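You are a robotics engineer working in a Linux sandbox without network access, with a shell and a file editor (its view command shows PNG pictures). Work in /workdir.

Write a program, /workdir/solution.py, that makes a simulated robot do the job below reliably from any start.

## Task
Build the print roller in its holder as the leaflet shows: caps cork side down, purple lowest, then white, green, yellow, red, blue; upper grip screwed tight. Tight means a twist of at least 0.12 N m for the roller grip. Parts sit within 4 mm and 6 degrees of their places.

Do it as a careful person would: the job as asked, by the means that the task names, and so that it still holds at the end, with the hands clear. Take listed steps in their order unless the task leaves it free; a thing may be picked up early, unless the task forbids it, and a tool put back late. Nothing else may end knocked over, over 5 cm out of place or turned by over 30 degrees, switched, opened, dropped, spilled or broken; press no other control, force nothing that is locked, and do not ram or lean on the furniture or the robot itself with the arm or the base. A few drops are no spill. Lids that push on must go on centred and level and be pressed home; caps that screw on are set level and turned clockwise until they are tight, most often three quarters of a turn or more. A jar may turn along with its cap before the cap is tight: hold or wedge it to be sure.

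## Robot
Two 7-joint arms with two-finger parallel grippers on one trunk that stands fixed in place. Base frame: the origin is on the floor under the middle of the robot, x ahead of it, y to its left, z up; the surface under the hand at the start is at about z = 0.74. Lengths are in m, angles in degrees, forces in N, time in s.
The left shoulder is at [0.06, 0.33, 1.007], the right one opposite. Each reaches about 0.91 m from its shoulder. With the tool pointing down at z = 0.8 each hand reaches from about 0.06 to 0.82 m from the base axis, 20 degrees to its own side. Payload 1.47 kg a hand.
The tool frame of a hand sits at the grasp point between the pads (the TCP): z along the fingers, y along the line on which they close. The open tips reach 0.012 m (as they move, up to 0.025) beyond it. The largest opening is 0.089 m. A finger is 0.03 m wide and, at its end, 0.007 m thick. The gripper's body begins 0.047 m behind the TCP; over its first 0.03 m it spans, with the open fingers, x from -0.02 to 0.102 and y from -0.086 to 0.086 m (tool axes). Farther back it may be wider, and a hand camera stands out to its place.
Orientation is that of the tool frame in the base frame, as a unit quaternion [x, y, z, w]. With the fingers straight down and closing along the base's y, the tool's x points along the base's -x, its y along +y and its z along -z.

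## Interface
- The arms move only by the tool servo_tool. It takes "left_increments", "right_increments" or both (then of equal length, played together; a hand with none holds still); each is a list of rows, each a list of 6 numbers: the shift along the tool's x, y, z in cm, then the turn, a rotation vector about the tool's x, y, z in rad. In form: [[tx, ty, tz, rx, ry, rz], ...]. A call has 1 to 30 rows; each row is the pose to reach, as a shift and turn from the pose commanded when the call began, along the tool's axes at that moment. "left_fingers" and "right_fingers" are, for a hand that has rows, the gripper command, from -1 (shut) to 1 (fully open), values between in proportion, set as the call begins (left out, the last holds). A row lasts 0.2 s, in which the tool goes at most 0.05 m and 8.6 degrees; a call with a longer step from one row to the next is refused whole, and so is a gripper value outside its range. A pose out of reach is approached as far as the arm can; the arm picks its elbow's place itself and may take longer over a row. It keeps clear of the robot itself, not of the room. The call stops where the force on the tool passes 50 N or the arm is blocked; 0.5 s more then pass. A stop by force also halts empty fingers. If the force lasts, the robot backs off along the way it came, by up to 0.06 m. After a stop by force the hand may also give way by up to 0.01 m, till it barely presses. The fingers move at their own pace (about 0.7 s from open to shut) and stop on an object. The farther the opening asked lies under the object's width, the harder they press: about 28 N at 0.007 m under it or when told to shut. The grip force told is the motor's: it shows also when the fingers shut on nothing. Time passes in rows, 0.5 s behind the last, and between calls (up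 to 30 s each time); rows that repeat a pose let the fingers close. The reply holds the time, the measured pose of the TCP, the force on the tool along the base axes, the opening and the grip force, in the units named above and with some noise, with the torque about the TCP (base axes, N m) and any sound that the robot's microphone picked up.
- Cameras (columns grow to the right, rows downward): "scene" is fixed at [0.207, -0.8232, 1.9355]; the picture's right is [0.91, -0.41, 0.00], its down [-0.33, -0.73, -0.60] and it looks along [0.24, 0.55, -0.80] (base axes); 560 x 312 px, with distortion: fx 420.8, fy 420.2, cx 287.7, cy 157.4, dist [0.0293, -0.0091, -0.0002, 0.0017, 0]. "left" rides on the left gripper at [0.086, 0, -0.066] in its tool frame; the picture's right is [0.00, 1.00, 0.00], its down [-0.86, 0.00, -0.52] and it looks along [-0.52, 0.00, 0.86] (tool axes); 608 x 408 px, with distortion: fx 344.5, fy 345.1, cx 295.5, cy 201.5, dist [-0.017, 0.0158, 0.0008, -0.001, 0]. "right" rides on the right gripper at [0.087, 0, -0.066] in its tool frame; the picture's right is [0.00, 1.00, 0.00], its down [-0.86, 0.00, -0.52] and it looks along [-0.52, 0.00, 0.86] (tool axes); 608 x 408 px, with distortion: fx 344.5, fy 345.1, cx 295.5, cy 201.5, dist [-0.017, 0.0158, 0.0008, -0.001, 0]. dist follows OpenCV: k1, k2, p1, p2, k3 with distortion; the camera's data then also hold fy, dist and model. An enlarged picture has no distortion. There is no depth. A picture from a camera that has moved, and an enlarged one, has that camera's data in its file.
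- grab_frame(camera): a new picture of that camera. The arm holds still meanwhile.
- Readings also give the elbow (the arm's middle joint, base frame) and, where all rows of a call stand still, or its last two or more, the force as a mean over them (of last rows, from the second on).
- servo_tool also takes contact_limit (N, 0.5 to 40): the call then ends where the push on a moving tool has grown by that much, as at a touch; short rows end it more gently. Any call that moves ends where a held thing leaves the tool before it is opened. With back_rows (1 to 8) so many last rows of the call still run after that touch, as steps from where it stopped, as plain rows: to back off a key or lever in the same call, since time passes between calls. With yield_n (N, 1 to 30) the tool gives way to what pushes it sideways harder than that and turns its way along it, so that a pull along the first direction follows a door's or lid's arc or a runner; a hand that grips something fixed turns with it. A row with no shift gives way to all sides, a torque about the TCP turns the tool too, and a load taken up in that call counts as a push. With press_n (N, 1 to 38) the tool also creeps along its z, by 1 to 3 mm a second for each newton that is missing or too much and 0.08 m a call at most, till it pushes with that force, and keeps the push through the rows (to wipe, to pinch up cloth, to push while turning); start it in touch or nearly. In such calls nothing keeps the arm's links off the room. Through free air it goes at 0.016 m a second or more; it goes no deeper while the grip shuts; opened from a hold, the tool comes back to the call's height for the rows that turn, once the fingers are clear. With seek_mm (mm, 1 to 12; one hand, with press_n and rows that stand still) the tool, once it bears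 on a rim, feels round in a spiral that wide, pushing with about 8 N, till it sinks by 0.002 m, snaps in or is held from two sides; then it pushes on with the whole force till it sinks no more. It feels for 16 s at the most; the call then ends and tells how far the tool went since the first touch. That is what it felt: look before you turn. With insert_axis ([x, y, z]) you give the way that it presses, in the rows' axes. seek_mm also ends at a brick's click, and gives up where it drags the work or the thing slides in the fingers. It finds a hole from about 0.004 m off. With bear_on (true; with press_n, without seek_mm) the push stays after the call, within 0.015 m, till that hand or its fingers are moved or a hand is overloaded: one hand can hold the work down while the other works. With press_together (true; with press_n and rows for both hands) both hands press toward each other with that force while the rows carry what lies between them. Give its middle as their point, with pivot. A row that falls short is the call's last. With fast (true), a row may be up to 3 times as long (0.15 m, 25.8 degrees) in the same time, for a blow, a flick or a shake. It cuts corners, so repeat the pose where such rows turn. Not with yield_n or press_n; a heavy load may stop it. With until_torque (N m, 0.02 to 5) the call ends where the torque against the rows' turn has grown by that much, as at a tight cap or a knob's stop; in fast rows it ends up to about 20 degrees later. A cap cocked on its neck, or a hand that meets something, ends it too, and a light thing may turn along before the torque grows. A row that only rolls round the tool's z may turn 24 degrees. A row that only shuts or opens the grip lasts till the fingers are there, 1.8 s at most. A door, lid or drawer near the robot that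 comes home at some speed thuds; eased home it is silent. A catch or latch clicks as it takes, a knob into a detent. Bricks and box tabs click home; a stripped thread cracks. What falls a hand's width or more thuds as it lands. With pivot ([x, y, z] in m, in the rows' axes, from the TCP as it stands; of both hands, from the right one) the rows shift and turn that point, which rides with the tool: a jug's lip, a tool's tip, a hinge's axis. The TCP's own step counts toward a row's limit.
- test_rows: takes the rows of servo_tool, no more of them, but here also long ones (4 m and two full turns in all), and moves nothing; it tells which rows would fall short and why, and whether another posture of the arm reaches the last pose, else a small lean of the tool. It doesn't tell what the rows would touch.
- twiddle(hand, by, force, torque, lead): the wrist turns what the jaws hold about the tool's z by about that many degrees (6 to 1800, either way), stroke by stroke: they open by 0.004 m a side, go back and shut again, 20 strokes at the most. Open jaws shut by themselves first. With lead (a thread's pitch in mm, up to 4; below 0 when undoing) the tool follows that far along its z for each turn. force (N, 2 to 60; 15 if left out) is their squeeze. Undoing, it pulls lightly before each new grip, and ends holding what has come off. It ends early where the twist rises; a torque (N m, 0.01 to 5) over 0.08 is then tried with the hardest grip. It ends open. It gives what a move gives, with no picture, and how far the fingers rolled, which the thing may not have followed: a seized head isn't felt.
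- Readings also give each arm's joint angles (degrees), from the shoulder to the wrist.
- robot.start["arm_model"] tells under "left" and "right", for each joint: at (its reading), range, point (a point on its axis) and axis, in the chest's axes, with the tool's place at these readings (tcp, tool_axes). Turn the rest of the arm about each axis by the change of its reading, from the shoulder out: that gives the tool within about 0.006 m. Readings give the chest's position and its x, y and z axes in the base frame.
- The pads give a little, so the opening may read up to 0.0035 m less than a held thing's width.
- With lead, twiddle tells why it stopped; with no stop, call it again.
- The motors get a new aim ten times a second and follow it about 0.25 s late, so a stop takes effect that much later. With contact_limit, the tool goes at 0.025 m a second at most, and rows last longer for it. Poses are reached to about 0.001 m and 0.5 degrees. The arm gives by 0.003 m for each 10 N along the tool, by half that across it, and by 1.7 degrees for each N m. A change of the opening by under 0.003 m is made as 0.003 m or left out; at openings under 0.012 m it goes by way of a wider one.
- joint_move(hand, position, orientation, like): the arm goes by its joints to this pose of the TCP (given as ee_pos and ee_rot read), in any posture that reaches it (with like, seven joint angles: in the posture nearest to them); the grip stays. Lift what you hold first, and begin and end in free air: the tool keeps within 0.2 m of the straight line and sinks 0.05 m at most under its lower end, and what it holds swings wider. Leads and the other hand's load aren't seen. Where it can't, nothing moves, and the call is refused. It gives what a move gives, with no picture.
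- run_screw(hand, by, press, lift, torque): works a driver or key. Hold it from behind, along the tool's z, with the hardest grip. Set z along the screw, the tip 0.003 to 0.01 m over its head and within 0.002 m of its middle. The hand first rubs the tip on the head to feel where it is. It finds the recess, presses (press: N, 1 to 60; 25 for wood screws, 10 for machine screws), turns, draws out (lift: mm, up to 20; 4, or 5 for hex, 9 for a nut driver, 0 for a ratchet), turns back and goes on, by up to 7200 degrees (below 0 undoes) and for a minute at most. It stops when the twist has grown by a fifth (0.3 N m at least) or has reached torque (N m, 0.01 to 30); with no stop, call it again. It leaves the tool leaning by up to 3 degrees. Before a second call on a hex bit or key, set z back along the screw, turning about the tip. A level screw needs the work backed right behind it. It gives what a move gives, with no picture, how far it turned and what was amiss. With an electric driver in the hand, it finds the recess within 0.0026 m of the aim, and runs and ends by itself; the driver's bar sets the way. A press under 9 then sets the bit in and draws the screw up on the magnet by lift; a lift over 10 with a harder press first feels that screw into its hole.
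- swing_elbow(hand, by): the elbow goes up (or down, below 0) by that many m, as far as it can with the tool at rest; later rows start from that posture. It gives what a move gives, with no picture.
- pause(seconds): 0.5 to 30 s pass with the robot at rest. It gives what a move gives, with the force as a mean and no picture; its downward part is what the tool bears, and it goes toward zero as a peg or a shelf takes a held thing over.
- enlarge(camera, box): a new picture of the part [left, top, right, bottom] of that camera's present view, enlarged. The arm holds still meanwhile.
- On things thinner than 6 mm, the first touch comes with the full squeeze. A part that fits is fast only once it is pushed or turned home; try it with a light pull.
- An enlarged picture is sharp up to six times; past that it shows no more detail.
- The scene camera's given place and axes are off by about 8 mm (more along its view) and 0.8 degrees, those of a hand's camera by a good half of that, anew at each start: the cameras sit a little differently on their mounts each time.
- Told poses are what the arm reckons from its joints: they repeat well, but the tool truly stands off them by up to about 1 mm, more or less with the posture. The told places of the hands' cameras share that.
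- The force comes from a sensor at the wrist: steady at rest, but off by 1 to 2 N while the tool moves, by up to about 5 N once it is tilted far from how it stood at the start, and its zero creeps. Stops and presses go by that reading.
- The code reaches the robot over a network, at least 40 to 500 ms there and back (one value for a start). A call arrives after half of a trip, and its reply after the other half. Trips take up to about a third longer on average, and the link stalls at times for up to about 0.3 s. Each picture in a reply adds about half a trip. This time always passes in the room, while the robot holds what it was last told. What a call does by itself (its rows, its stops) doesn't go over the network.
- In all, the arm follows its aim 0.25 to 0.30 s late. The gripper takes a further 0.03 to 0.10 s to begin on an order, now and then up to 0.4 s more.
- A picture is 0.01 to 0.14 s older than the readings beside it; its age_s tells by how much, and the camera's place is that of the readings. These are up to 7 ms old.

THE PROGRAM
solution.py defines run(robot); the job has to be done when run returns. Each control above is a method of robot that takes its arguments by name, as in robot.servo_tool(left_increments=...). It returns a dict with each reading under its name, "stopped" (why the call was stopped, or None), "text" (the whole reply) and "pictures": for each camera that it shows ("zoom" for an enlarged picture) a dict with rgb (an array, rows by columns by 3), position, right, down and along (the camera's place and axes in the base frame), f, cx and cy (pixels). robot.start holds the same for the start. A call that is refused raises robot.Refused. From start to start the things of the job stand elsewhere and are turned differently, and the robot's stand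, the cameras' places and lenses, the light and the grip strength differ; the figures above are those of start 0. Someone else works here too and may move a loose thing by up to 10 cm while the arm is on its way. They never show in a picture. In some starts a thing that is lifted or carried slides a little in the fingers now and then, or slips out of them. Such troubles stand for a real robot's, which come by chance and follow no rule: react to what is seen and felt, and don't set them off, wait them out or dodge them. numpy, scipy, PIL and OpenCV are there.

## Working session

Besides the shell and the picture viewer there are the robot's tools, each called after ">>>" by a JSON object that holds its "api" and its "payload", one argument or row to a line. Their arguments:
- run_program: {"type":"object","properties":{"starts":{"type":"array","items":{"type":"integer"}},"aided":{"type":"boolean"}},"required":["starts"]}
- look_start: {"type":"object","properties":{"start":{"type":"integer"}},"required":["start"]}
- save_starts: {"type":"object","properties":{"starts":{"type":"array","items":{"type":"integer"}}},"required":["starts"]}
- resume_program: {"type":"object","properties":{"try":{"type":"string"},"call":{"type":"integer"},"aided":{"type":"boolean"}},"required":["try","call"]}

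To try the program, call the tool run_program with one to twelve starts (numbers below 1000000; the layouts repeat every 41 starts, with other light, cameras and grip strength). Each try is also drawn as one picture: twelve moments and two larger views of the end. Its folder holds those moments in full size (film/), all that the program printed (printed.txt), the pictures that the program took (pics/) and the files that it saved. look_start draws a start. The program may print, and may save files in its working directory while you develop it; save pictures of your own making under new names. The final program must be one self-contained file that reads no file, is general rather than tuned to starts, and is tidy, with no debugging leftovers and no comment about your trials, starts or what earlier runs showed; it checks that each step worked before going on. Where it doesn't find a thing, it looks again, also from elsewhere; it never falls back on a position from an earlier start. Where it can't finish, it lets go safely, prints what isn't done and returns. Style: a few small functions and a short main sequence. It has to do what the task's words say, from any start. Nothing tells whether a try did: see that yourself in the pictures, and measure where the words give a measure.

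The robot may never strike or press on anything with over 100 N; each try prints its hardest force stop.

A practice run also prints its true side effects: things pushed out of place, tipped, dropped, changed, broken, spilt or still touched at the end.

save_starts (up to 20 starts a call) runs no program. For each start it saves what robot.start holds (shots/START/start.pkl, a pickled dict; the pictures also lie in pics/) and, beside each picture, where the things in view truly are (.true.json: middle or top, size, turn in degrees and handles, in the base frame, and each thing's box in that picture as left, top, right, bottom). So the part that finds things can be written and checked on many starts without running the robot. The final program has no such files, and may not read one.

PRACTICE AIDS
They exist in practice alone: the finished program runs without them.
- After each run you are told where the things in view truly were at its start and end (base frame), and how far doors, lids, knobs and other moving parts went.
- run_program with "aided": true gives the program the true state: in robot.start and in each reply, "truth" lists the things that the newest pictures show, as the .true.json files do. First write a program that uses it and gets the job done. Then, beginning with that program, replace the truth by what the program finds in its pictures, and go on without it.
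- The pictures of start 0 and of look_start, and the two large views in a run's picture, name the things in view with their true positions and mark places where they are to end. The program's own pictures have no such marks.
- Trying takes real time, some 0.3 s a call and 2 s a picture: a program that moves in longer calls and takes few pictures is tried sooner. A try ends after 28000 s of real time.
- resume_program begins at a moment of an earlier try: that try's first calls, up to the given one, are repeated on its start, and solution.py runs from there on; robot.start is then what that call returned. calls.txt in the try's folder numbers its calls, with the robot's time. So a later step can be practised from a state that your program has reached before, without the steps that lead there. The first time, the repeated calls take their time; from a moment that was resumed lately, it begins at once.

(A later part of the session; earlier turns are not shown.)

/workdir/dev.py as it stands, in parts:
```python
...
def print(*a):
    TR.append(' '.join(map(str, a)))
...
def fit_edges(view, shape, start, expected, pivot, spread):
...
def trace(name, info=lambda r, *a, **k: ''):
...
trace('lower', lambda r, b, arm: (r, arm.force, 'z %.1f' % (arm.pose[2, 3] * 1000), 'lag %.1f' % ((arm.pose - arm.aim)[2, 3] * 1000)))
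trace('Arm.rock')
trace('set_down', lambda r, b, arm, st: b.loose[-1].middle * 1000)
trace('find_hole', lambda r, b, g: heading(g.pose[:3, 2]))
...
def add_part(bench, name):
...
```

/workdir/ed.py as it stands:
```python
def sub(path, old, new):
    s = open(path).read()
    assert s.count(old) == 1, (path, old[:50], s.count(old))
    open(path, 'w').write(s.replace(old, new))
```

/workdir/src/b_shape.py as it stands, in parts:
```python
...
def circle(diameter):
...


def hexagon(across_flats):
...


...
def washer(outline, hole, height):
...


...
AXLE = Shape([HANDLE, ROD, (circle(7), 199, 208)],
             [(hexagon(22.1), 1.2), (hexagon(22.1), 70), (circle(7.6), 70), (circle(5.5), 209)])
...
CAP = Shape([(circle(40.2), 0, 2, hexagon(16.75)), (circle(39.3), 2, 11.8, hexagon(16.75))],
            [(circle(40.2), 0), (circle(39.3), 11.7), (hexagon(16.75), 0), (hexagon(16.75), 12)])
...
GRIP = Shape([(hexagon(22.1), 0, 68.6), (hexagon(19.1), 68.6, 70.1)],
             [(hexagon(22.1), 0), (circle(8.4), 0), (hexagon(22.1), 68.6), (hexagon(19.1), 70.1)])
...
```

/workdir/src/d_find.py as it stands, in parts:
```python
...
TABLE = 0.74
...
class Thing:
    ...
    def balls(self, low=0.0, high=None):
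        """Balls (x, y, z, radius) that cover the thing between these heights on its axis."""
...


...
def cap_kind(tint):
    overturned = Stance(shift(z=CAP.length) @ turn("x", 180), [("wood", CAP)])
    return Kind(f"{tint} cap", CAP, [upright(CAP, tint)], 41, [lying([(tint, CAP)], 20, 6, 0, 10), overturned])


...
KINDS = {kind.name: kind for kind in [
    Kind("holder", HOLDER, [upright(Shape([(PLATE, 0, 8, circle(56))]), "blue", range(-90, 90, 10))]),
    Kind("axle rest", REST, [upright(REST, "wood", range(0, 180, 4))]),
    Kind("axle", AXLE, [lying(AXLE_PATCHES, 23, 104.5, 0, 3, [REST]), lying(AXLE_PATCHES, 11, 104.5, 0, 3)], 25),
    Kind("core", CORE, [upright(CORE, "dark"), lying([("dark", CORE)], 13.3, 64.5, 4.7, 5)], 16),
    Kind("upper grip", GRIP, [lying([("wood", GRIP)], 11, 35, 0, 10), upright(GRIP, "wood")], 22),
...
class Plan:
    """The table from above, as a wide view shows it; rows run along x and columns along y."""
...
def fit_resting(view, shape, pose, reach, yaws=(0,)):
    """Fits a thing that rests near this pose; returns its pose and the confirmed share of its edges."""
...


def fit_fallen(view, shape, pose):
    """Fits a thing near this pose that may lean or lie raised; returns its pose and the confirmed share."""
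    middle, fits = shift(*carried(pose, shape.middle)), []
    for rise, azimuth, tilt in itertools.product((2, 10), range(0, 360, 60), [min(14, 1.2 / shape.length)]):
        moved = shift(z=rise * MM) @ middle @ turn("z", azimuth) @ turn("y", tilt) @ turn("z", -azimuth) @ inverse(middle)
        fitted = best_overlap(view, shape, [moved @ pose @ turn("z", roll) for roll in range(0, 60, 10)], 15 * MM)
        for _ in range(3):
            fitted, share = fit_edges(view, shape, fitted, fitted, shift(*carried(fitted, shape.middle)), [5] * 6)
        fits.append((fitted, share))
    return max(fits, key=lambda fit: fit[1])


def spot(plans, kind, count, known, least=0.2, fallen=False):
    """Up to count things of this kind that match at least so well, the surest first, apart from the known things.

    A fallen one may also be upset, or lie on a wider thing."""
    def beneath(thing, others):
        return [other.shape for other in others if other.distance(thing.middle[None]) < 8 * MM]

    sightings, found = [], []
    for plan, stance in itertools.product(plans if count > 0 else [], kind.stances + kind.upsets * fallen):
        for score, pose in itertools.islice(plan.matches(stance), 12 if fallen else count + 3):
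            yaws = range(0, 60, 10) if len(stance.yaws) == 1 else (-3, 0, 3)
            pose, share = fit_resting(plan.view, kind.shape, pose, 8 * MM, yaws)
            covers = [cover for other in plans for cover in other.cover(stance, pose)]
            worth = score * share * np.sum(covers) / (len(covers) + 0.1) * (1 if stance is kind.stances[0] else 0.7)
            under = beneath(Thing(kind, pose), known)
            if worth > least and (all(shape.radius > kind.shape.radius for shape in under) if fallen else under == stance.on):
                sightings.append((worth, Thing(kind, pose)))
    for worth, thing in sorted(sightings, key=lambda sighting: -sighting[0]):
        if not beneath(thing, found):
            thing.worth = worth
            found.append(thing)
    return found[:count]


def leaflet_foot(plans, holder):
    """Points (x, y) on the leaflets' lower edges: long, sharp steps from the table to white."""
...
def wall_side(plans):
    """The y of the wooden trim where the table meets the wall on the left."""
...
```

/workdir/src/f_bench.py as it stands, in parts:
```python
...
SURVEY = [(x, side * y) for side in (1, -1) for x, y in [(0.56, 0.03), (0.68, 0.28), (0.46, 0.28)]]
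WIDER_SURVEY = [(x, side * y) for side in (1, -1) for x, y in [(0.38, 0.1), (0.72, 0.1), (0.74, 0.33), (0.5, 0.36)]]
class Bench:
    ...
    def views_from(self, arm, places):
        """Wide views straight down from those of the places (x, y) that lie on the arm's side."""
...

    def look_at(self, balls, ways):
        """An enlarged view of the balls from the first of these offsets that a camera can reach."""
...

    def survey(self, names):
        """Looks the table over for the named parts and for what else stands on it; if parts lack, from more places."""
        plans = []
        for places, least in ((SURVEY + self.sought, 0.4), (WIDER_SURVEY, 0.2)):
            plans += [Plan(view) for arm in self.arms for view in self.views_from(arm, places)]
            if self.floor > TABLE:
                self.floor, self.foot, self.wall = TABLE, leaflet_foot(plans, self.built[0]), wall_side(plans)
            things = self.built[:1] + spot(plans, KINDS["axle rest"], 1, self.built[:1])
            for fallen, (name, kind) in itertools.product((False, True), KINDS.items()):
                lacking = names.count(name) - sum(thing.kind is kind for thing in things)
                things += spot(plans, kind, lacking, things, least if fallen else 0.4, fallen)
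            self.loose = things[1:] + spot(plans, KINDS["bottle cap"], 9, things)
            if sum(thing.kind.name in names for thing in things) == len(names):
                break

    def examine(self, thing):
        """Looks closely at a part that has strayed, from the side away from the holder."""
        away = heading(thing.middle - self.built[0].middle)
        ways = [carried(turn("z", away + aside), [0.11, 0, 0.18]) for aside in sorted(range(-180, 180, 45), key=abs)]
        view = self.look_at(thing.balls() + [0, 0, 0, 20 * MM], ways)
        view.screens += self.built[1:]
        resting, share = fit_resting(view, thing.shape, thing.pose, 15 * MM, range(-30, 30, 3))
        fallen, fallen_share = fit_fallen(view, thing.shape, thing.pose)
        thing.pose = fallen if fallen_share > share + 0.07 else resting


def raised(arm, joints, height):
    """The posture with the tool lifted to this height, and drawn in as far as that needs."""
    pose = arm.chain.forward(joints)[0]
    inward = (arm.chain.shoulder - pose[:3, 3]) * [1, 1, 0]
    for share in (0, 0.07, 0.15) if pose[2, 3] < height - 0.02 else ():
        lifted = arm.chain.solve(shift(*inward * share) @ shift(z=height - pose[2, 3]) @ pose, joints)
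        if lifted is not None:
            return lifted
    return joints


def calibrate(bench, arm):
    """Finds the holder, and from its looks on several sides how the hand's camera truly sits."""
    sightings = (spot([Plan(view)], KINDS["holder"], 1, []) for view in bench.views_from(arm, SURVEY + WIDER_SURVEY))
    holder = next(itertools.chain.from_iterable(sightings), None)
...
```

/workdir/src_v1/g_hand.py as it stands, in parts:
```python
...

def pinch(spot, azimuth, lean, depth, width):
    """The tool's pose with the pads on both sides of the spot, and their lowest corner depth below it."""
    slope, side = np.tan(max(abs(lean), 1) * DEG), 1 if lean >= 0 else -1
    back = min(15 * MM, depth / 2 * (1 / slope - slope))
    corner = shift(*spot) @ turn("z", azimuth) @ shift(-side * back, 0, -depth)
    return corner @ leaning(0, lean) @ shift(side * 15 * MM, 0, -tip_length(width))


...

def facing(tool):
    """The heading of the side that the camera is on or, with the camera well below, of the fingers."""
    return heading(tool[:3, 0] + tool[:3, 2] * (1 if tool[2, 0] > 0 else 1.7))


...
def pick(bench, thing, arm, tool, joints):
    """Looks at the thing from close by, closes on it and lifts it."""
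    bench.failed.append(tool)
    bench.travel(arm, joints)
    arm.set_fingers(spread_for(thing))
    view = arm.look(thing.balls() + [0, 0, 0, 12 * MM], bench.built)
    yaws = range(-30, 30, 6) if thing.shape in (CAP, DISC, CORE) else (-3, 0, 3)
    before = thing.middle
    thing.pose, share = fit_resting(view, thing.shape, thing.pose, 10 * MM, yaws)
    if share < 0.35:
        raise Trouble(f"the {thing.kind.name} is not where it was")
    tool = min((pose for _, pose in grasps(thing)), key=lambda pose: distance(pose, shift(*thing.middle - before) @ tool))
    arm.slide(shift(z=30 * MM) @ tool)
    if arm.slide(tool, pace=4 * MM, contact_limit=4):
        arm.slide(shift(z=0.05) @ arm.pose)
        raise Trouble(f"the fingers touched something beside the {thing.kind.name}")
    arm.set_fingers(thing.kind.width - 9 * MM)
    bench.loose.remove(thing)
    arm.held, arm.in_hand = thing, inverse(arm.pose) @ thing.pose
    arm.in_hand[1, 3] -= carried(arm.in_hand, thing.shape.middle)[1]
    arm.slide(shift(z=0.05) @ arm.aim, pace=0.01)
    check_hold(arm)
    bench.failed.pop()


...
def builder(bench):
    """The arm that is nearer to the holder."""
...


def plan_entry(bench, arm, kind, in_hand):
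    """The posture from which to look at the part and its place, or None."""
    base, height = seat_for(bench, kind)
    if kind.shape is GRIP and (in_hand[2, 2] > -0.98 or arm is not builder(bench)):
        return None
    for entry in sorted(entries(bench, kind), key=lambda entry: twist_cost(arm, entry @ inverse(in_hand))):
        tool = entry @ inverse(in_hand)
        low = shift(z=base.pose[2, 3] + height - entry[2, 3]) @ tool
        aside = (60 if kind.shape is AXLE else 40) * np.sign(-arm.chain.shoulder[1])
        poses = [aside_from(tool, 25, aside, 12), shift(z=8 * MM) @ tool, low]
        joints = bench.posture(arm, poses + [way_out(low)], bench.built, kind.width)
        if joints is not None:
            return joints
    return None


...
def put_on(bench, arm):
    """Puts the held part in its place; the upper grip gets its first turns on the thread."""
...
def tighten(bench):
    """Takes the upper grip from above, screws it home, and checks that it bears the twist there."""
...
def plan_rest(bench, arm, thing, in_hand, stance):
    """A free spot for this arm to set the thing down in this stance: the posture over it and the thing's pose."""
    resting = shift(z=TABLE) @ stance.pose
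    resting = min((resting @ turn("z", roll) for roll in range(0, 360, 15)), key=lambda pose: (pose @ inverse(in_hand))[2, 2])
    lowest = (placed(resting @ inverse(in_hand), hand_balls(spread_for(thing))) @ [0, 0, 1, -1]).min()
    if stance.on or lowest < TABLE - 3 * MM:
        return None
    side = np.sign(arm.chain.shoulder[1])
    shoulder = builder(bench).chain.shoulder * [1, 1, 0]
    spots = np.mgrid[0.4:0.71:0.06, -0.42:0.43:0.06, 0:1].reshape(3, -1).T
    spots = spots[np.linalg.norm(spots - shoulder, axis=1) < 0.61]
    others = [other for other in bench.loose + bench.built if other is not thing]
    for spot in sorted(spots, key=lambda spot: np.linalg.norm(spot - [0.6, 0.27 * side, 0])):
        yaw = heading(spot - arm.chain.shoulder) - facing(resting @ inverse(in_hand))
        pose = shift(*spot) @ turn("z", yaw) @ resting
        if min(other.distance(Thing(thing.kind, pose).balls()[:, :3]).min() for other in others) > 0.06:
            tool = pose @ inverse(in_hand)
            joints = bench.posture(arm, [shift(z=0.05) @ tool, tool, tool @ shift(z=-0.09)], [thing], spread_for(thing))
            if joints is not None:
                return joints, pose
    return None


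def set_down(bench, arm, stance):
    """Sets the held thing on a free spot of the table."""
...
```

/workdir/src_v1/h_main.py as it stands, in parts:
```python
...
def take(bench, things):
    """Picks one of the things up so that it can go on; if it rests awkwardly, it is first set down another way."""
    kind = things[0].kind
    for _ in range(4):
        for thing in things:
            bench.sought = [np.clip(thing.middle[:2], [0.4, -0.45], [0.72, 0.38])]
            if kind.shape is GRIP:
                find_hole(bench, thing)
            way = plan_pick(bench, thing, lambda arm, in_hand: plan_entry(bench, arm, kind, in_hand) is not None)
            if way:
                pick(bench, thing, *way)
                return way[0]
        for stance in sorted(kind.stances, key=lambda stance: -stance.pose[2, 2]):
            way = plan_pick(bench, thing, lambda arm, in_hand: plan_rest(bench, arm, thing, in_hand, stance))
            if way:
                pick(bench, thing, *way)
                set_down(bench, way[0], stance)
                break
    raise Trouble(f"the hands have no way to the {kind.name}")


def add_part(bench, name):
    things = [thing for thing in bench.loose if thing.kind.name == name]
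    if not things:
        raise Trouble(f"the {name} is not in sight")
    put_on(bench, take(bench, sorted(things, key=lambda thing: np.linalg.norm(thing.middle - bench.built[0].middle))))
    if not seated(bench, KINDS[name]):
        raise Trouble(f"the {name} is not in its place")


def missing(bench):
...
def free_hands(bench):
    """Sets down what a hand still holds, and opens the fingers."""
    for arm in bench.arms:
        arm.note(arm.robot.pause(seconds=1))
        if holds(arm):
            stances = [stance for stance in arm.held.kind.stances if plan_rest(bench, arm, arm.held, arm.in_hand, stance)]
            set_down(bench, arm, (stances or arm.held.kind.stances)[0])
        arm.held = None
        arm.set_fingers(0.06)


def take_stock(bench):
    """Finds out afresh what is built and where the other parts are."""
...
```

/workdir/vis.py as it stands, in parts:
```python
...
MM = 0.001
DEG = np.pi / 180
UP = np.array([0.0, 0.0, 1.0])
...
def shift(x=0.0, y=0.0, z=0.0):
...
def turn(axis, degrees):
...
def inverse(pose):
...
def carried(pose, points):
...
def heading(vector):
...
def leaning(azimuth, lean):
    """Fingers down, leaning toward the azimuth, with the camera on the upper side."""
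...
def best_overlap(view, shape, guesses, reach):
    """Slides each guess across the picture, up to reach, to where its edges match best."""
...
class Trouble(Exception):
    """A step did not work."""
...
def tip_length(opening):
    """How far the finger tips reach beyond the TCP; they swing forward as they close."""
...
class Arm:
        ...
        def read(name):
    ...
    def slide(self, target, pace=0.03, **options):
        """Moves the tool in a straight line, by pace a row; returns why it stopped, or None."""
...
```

```bash
cd /workdir && python3 - <<'EOF'
from ed import sub
sub('src/d_find.py', '''[("wood", CAP)])''', '''[("wood", washer(circle(37), hexagon(16.75), 6))])''')
sub('src/d_find.py', '''            worth = score * share * np.sum(covers) / (len(covers) + 0.1) * (1 if stance is kind.stances[0] else 0.7)
''', '''            worth = score * share * np.sum(covers) / (len(covers) + 0.1) * (0.7 if stance in kind.stances[1:] else 1)
''')
s=open('src/f_bench.py').read()
a=s.index('    def survey(self, names):'); b=s.index('def raised(')
s=s[:a]+'''    def survey(self, names):
        """Looks the table over for the named parts and for what else stands on it; if parts lack, from more places."""
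        plans, holder = [], self.built[:1]
        for places in (SURVEY + self.sought, WIDER_SURVEY):
            plans += [Plan(view) for arm in self.arms for view in self.views_from(arm, places)]
            if self.floor > TABLE:
                self.floor, self.foot, self.wall = TABLE, leaflet_foot(plans, holder[0]), wall_side(plans)
            self.loose = spot(plans, KINDS["axle rest"], 1, holder)
            for name, kind in KINDS.items():
                self.loose += spot(plans, kind, names.count(name), holder + self.loose, 0.4)
            for thing in self.parts(names[0]) if self.sought else ():
                self.examine(thing)
            for name in names:
                if len(self.parts(name)) < names.count(name):
                    guesses = spot(plans, KINDS[name], 3, holder + self.loose, 0.12, fallen=True)
                    self.loose += itertools.islice(filter(self.examine, guesses), 1)
            self.loose += spot(plans, KINDS["bottle cap"], 9, holder + self.loose)
            if all(len(self.parts(name)) == names.count(name) for name in names):
                break

    def parts(self, name):
        """The loose things of this name: one that lies on another first, then those near the holder."""
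        things = [thing for thing in self.loose if thing.kind.name == name]
        return sorted(things, key=lambda thing: np.linalg.norm(thing.middle - self.built[0].middle) - 100 * thing.middle[2])

    def examine(self, thing):
        """Looks closely at a part that may have fallen, from the side away from the holder; returns whether it is there."""
        away = heading(thing.middle - self.built[0].middle)
        ways = [carried(turn("z", away + aside), [0.11, 0, 0.18]) for aside in sorted(range(-180, 180, 45), key=abs)]
        try:
            view = self.look_at(thing.balls() + [0, 0, 0, 20 * MM], ways)
        except Trouble:
            return False
        view.screens += self.built[1:]
        resting, fallen = fit_resting(view, thing.shape, thing.pose, 15 * MM, range(-30, 30, 3)), fit_fallen(view, thing)
        pose, share = fallen if fallen[1] > resting[1] + 0.07 else resting
        if share > 0.6:
            thing.pose = pose
        return share > 0.6


'''+s[b:]
open('src/f_bench.py','w').write(s)
sub('src/d_find.py', '''def fit_fallen(view, shape, pose):
    """Fits a thing near this pose that may lean or lie raised; returns its pose and the confirmed share."""
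    middle, fits = shift(*carried(pose, shape.middle)), []
    for rise, azimuth, tilt in itertools.product((2, 10), range(0, 360, 60), [min(14, 1.2 / shape.length)]):
        moved = shift(z=rise * MM) @ middle @ turn("z", azimuth) @ turn("y", tilt) @ turn("z", -azimuth) @ inverse(middle)
        fitted = best_overlap(view, shape, [moved @ pose @ turn("z", roll) for roll in range(0, 60, 10)], 15 * MM)
        for _ in range(3):
            fitted, share = fit_edges(view, shape, fitted, fitted, shift(*carried(fitted, shape.middle)), [5] * 6)
        fits.append((fitted, share))
''', '''def fit_fallen(view, thing):
    """Fits a thing that may lean, or lie higher than was thought; returns its pose and the confirmed share."""
    shape, middle, fits = thing.shape, shift(*thing.middle), []
    for rise, azimuth in itertools.product((2 * MM, 10 * MM), range(0, 360, 60)):
        tilt = turn("z", azimuth) @ turn("y", min(12, 0.8 / shape.length)) @ turn("z", -azimuth)
        guess = shift(z=rise) @ middle @ tilt @ inverse(middle) @ thing.pose
        pose = best_overlap(view, shape, [guess @ turn("z", roll) for roll in range(0, 60, 10)], 15 * MM)
        for _ in range(3):
            pose, share = fit_edges(view, shape, pose, pose, shift(*carried(pose, shape.middle)), [5] * 6)
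        fits.append((pose, share))
''')
s=open('src/g_hand.py').read()
a=s.index('def pinch('); b=s.index('def facing(')
s=s[:a]+'''def pinch(azimuth, lean, depth, width):
    """The tool's pose with the pads on both sides of the origin, and their lowest corner depth below it."""
    slope, side = np.tan(max(abs(lean), 1) * DEG), 1 if lean >= 0 else -1
    back = min(15 * MM, depth / 2 * (1 / slope - slope))
    corner = turn("z", azimuth) @ shift(-side * back, 0, -depth)
    return corner @ leaning(0, lean) @ shift(side * 15 * MM, 0, -tip_length(width))


def grasps(thing):
    """The ways to take a thing as it rests, with the fingers level: a rank, and the tool's pose."""
    shape, axis, slant = thing.shape, thing.pose[:3, 2], np.eye(4)
    if shape.length < 0.02:
        height, depth = shape.length / 2, shape.length / 2 - 1.8 * MM
        azimuths, leans = range(0, 360, 15), (40, 47, 32, 54, 24, 15, 61)
        top = axis if axis[2] > -0.5 else -axis
        if top[2] < np.cos(4 * DEG):
            slant = turn("z", heading(top)) @ turn("y", np.arccos(top[2]) / DEG)
    elif abs(axis[2]) > 0.7:
        height, depth = shape.length - 12 * MM if axis[2] > 0 else 12 * MM, (46 if shape is GRIP else 20) * MM
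        azimuths = heading(thing.pose[:3, 0]) + np.arange(0, 360, 60)
        leans = (0,) if shape is GRIP else (30, 20, 40, 50, 10)
    elif shape is AXLE:
        height, depth, azimuths, leans = 55 * MM, 8 * MM, [heading(axis)], (-23, -20, -12, 0)
    else:
        height, depth = 0.68 * shape.length, 11.5 * MM
        azimuths, leans = [heading(axis), heading(-axis)], (0, 15, -15, 30, -25, 45, 55)
    spot = carried(thing.pose, height * UP)
    for (rank, lean), azimuth in itertools.product(enumerate(leans), azimuths):
        tool = shift(*spot) @ slant @ pinch(azimuth, lean, min(depth, spot[2] - TABLE - 1.8 * MM), thing.kind.width)
        if abs(tool[2, 1]) < np.sin(7 * DEG):
            yield rank, tool


'''+s[b:]
open('src/g_hand.py','w').write(s)
sub('src/g_hand.py', '''    if arm.slide(tool, pace=4 * MM, contact_limit=4):
        arm.slide(shift(z=0.05) @ arm.pose)
        raise Trouble(f"the fingers touched something beside the {thing.kind.name}")
''', '''    if arm.slide(tool, pace=4 * MM, contact_limit=4):
        if (arm.pose - tool)[2, 3] > 3 * MM:
            arm.slide(shift(z=0.05) @ arm.pose)
            raise Trouble(f"the fingers touched something beside the {thing.kind.name}")
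        arm.slide(shift(z=2 * MM) @ arm.aim)
''')
sub('src/g_hand.py', '''    if kind.shape is GRIP and (in_hand[2, 2] > -0.98 or arm is not builder(bench)):
''', '''    if in_hand[2, 2] > 0.3 or kind.shape is GRIP and (in_hand[2, 2] > -0.98 or arm is not builder(bench)):
''')
sub('src/g_hand.py', 'for roll in range(0, 360, 15)), key', 'for roll in range(0, 360, 3)), key')
sub('src/h_main.py', 'sorted(kind.stances, key=', 'sorted(kind.stances + kind.upsets, key=')
sub('src/h_main.py', '''    things = [thing for thing in bench.loose if thing.kind.name == name]
    if not things:
        raise Trouble(f"the {name} is not in sight")
    put_on(bench, take(bench, sorted(things, key=lambda thing: np.linalg.norm(thing.middle - bench.built[0].middle))))
''', '''    if not bench.parts(name):
        raise Trouble(f"the {name} is not in sight")
    put_on(bench, take(bench, bench.parts(name)))
''')
sub('src/h_main.py', '''            stances = [stance for stance in arm.held.kind.stances if plan_rest(bench, arm, arm.held, arm.in_hand, stance)]
            set_down(bench, arm, (stances or arm.held.kind.stances)[0])
''', '''            stances = arm.held.kind.stances + arm.held.kind.upsets
            set_down(bench, arm, max(stances, key=lambda stance: bool(plan_rest(bench, arm, arm.held, arm.in_hand, stance))))
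''')
sub('dev.py', "trace('Arm.rock')", "trace('Arm.rock')\ntrace('Bench.examine', lambda r, b, t: (t.kind.name, r, t.middle * 1000, round(np.degrees(np.arccos(t.pose[2, 2]))), round(getattr(t, 'worth', 0), 2)))")
EOF
cat > b_rest.py <<'EOF'
def body(bench, robot):
    bench.sought = [np.array([0.6, 0.1])]; bench.loose = [t for t in bench.loose if t.shape is GRIP]
    for k in range(8):
        try:
            take_stock(bench)
            for name in missing(bench)[:LIMIT - len(bench.built)]:
                add_part(bench, name)
            if not missing(bench): tighten(bench)
            print('fine'); return
        except Trouble as t:
            print('Setback', t)
LIMIT = 15
EOF
tail -1 runs/032_start27/calls.txt; python3 res.py 032_start27 255 b_rest.py; python3 dry.py 7 10
```

```text
255 433.0 s grab_frame
blue cap 242
7 328 10 [] [] {0.02: 3, 0.04: 89} OK
10 346 13 [] [] {0.02: 3, 0.04: 92, 0: 1} OK
```

>>> {"api": "resume_program", "payload": {
  "try": "032_start27",
  "call": 255
}}

```text
start 27: the program ran to its end; ended at 1596 s after 581 calls; force stops 0; side effects: none; picture: runs/038_start27/film.png
truly, at the start (base frame, m): roller axle middle [0.513, 0.153, 0.763], turned 163.0 degrees; roller core middle [0.698, -0.067, 0.804], turned -113.0 degrees; violet print cap middle [0.607, -0.409, 0.746], turned 95.0 degrees; cork ring middle [0.709, 0.103, 0.744], turned -142.0 degrees; white print cap middle [0.672, 0.222, 0.746], turned -112.0 degrees; cork ring middle [0.565, 0.335, 0.744], turned 123.0 degrees; green print cap middle [0.526, -0.157, 0.746], turned 0.0 degrees; cork ring middle [0.609, -0.34, 0.744], turned 26.0 degrees; yellow print cap middle [0.836, 0.351, 0.746], turned 115.0 degrees; cork ring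 middle [0.703, 0.338, 0.744], turned 12.0 degrees; red print cap middle [0.503, 0.027, 0.746], turned -14.0 degrees; cork ring middle [0.553, -0.289, 0.744], turned -157.0 degrees; blue print cap middle [0.636, -0.218, 0.746], turned -55.0 degrees; end disc middle [0.387, 0.277, 0.744], turned -130.0 degrees; roller grip middle [0.501, -0.083, 0.751], turned 168.0 degrees; axle rest middle [0.494, 0.159, 0.749], turned -107.0 degrees
truly, at the end (base frame, m): roller axle middle [0.589, 0.005, 0.853], turned -30.0 degrees; roller core middle [0.589, 0.005, 0.882], turned -103.0 degrees; violet print cap middle [0.589, 0.005, 0.832], turned 17.0 degrees; cork ring middle [0.589, 0.004, 0.842], turned 157.0 degrees; white print cap middle [0.589, 0.005, 0.852], turned -163.0 degrees; cork ring middle [0.589, 0.004, 0.881], turned 101.0 degrees; green print cap middle [0.589, 0.005, 0.871], turned 16.0 degrees; yellow print cap middle [0.589, 0.005, 0.891], turned -103.0 degrees; cork ring middle [0.589, 0.004, 0.921], turned -5.0 degrees; red print cap middle [0.589, 0.005, 0.911], turned -43.0 degrees; cork ring middle [0.589, 0.004, 0.862], turned -155.0 degrees; blue print cap middle [0.589, 0.005, 0.931], turned -43.0 degrees; end disc middle [0.589, 0.005, 0.941], turned -164.0 degrees; roller grip middle [0.501, -0.083, 0.751], turned 168.0 degrees; axle rest middle [0.494, 0.159, 0.749], turned -107.0 degrees
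[368] Setback the purple cap does not go on
[665] Setback the yellow cap does not go on
[826] fine
```

```bash
cd /workdir; grep -vE "^   fit (see_held|examine|rise_of|see_base)" runs/038_start27/trace.txt | cut -c1-230 | awk '/== cork ring/{n++} n<1' | head -70
```

```text
rise_of [259-261] t=443 cpu=0.2 ('purple cap', None)
Bench.examine [276-279] t=480 cpu=1.6 ('purple cap', np.True_, array([772.1, 283.5, 746.1]), 180, np.float64(0.74))
Bench.examine [279-282] t=488 cpu=1.8 ('cork ring', np.True_, array([609.4,  45.2, 752.9]), 0, np.float64(0.62))
Bench.examine [282-286] t=497 cpu=1.8 ('cork ring', np.True_, array([ 588.9, -101.6,  744. ]), 0, np.float64(0.39))
Bench.examine [286-288] t=503 cpu=1.7 ('yellow cap', np.True_, array([601. , -78.7, 750.7]), 165, np.float64(0.45))
Bench.survey [261-288] t=503 cpu=28.3 axle r(0.496,0.159|0.71) upper (0.501,-0.084|0.84) white (0.646,0.187|0.80) green (0.450,-0.149|0.75) red ca(0.504,0.005|0.85) blue c(0.612,-0.129|0.81) cork r(0.612,0.141|0.93) cork r(0.687,0
== purple cap at call 288
plan_pick [288-288] t=503 cpu=0.6 ('purple cap', None)
plan_pick [288-288] t=503 cpu=0.7 ('purple cap', None)
plan_pick [288-288] t=503 cpu=0.3 ('purple cap', ('left', 'az -0 lean 54', array([  8.5,  41.8,  -2.2, 114.8,   9.2, -30.6,  -2.6])))
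   fit pick #293 share 0.99 [-0.2 -0.2  0.1  0.   0.   0. ]
pick [288-297] t=523 cpu=0.3 (array([771.5, 283.8, 746.3]), 'opening 41.6')
  ! 303 servo_tool stopped in row 7 (left hand): the force on the tool changed by as much as was asked; the c []
set_down [297-305] t=539 cpu=0.2 [579.9 300.  760. ]
plan_pick [305-305] t=539 cpu=0.5 ('purple cap', ('left', 'az -17 lean -29', array([ 5.5, 42.7,  0.5, 78. , -5.7, 87.8, -9.5])))
   fit pick #309 share 0.76 [-0.6  0.6  0.2 -0.  -0.  -3.9]
pick [305-313] t=553 cpu=0.7 (array([581. , 307.7, 760.2]), 'opening 41.2')
line_up [313-328] t=591 cpu=0.4 (0, 'az -39 lean 60', array([  3.1,  13. ,  19.8, 133. , -30.6, -26.4,  16.5]), array([-0.4,  0.1, -0.1,  0.1, -0. , -0.2]), 'z 984.6')
  ! 329 servo_tool stopped in row 12 (left hand): the force on the tool changed by as much as was asked; the  []
Arm.rock [329-330] t=598 cpu=0.0 
  ! 331 servo_tool stopped in row 3 (left hand): the force on the tool changed by as much as was asked; the c []
Arm.rock [331-332] t=604 cpu=0.0 
  ! 334 servo_tool stopped in row 3 (left hand): the force on the tool changed by as much as was asked; the c []
lower [328-335] t=607 cpu=0.0 (False, array([-0.3, -0.3, -0.3]), 'z 989.5', 'lag -0.4')
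line_up [335-343] t=616 cpu=0.3 (1.5, 'az -23 lean 59', array([ 53.2,  12.1, -14.5, 133.2,  27.3, -25.3, -13.3]), array([ 0.2, -0. , -0.4, -0.1, -0.1, -0.1]), 'z 985.0')
  ! 344 servo_tool stopped in row 13 (left hand): the force on the tool changed by as much as was asked; the  []
Arm.rock [344-345] t=623 cpu=0.0 
  ! 347 servo_tool stopped in row 3 (left hand): the force on the tool changed by as much as was asked; the c []
Arm.rock [347-348] t=630 cpu=0.0 
  ! 350 servo_tool stopped in row 3 (left hand): the force on the tool changed by as much as was asked; the c []
lower [343-351] t=633 cpu=0.0 (False, array([ 0.2,  0. , -0.1]), 'z 990.0', 'lag 0.4')
line_up [351-361] t=659 cpu=0.3 (-1.5, 'az -20 lean 68', array([ 38.5,  17.6,   5.2, 133.9,  32.4, -43.4, -16.2]), array([-0.2, -0.2,  0.1, -0.1,  0.1, -0.2]), 'z 982.8')
  ! 362 servo_tool stopped in row 13 (left hand): the force on the tool changed by as much as was asked; the  []
Arm.rock [362-363] t=667 cpu=0.0 
  ! 364 servo_tool stopped in row 3 (left hand): the force on the tool changed by as much as was asked; the c []
Arm.rock [364-365] t=672 cpu=0.0 
  ! 367 servo_tool stopped in row 3 (left hand): the force on the tool changed by as much as was asked; the c []
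lower [361-368] t=675 cpu=0.0 (False, array([-0.2,  0. , -0.1]), 'z 986.8', 'lag -1.2')
Setback the purple cap does not go on
  ! 378 servo_tool stopped in row 6 (left hand): the force on the tool changed by as much as was asked; the c []
set_down [369-380] t=711 cpu=0.3 [579.9 300.  760. ]
rise_of [383-387] t=722 cpu=0.4 ('purple cap', None)
Bench.examine [402-404] t=760 cpu=2.2 ('purple cap', np.True_, array([600.2, -79.7, 751.8]), 165, np.float64(0.44))
Bench.examine [404-408] t=770 cpu=2.5 ('cork ring', np.True_, array([610.3,  43.6, 753.3]), 0, np.float64(0.6))
Bench.examine [408-412] t=781 cpu=2.1 ('cork ring', np.True_, array([ 587.8, -102.2,  744.2]), 0, np.float64(0.39))
Bench.examine [412-414] t=791 cpu=1.9 ('green cap', np.False_, array([ 461.8, -151.8,  760. ]), 90, np.float64(0.39))
Bench.examine [414-416] t=797 cpu=2.0 ('green cap', np.False_, array([478.3, 172.1, 745.9]), 180, np.float64(0.21))
Bench.examine [416-418] t=800 cpu=2.2 ('green cap', np.False_, array([561.5, 147.6, 745.9]), 180, np.float64(0.2))
Bench.examine [418-420] t=809 cpu=2.1 ('yellow cap', np.True_, array([581.2, 300.6, 760.5]), 90, np.float64(0.63))
Bench.examine [438-440] t=870 cpu=2.1 ('purple cap', np.True_, array([600.5, -79.7, 751.6]), 165, np.float64(0.41))
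Bench.examine [440-444] t=884 cpu=2.3 ('cork ring', np.True_, array([610.1,  43.5, 753.1]), 0, np.float64(0.56))
Bench.examine [444-448] t=899 cpu=2.2 ('cork ring', np.True_, array([ 587.6, -102.5,  744.1]), 0, np.float64(0.38))
Bench.examine [448-452] t=916 cpu=2.2 ('yellow cap', np.True_, array([581.6, 300.4, 760. ]), 90, np.float64(0.61))
Bench.survey [387-452] t=916 cpu=108.2 axle r(0.490,0.161|0.91) upper (0.500,-0.085|0.85) white (0.645,0.185|0.78) green (0.450,-0.150|0.87) red ca(0.505,0.005|0.84) blue c(0.612,-0.129|0.85) cork r(0.686,0.226|0.92) cork r(0.612,
== purple cap at call 452
plan_pick [452-452] t=916 cpu=0.3 ('purple cap', None)
plan_pick [452-452] t=916 cpu=0.3 ('purple cap', None)
plan_pick [452-452] t=916 cpu=0.8 ('purple cap', ('right', 'az 83 lean 39', array([   2. ,   28.6,   11.8,  109.6,   50.9,   43.4, -107.3])))
   fit pick #456 share 0.90 [ 0.1  0.1  0.2  0.  -0.   0. ]
pick [452-460] t=937 cpu=0.7 (array([601. , -80.2, 751.8]), 'opening 41.2')
  ! 467 servo_tool stopped in row 7 (right hand): the force on the tool changed by as much as was asked; the  []
set_down [460-469] t=965 cpu=0.8 [459.9 359.9 760. ]
plan_pick [469-469] t=965 cpu=0.1 ('purple cap', ('left', 'az 60 lean -29', array([-12.4,  14.8,  -2.4, 123.4,  22.8,  65.1,  30.8])))
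   fit pick #473 share 0.38 [ 0.2  0.3 -0.   0.  -0.   5.1]
pick [469-477] t=979 cpu=0.3 (array([468.8, 355.5, 760. ]), 'opening 42.8')
line_up [477-484] t=998 cpu=0.3 (0, 'az -47 lean 60', array([-11.8,  16.8,  30.8, 129.1, -50.2, -26.3,  23.8]), array([-0.5,  0.3,  0.1, -0.1,  0.1, -0.2]), 'z 985.1')
  ! 485 servo_tool stopped in row 14 (left hand): the force on the tool changed by as much as was asked; the  []
Arm.rock [485-486] t=1005 cpu=0.0 
  ! 488 servo_tool stopped in row 3 (left hand): the force on the tool changed by as much as was asked; the c []
Arm.rock [488-489] t=1012 cpu=0.0 
```

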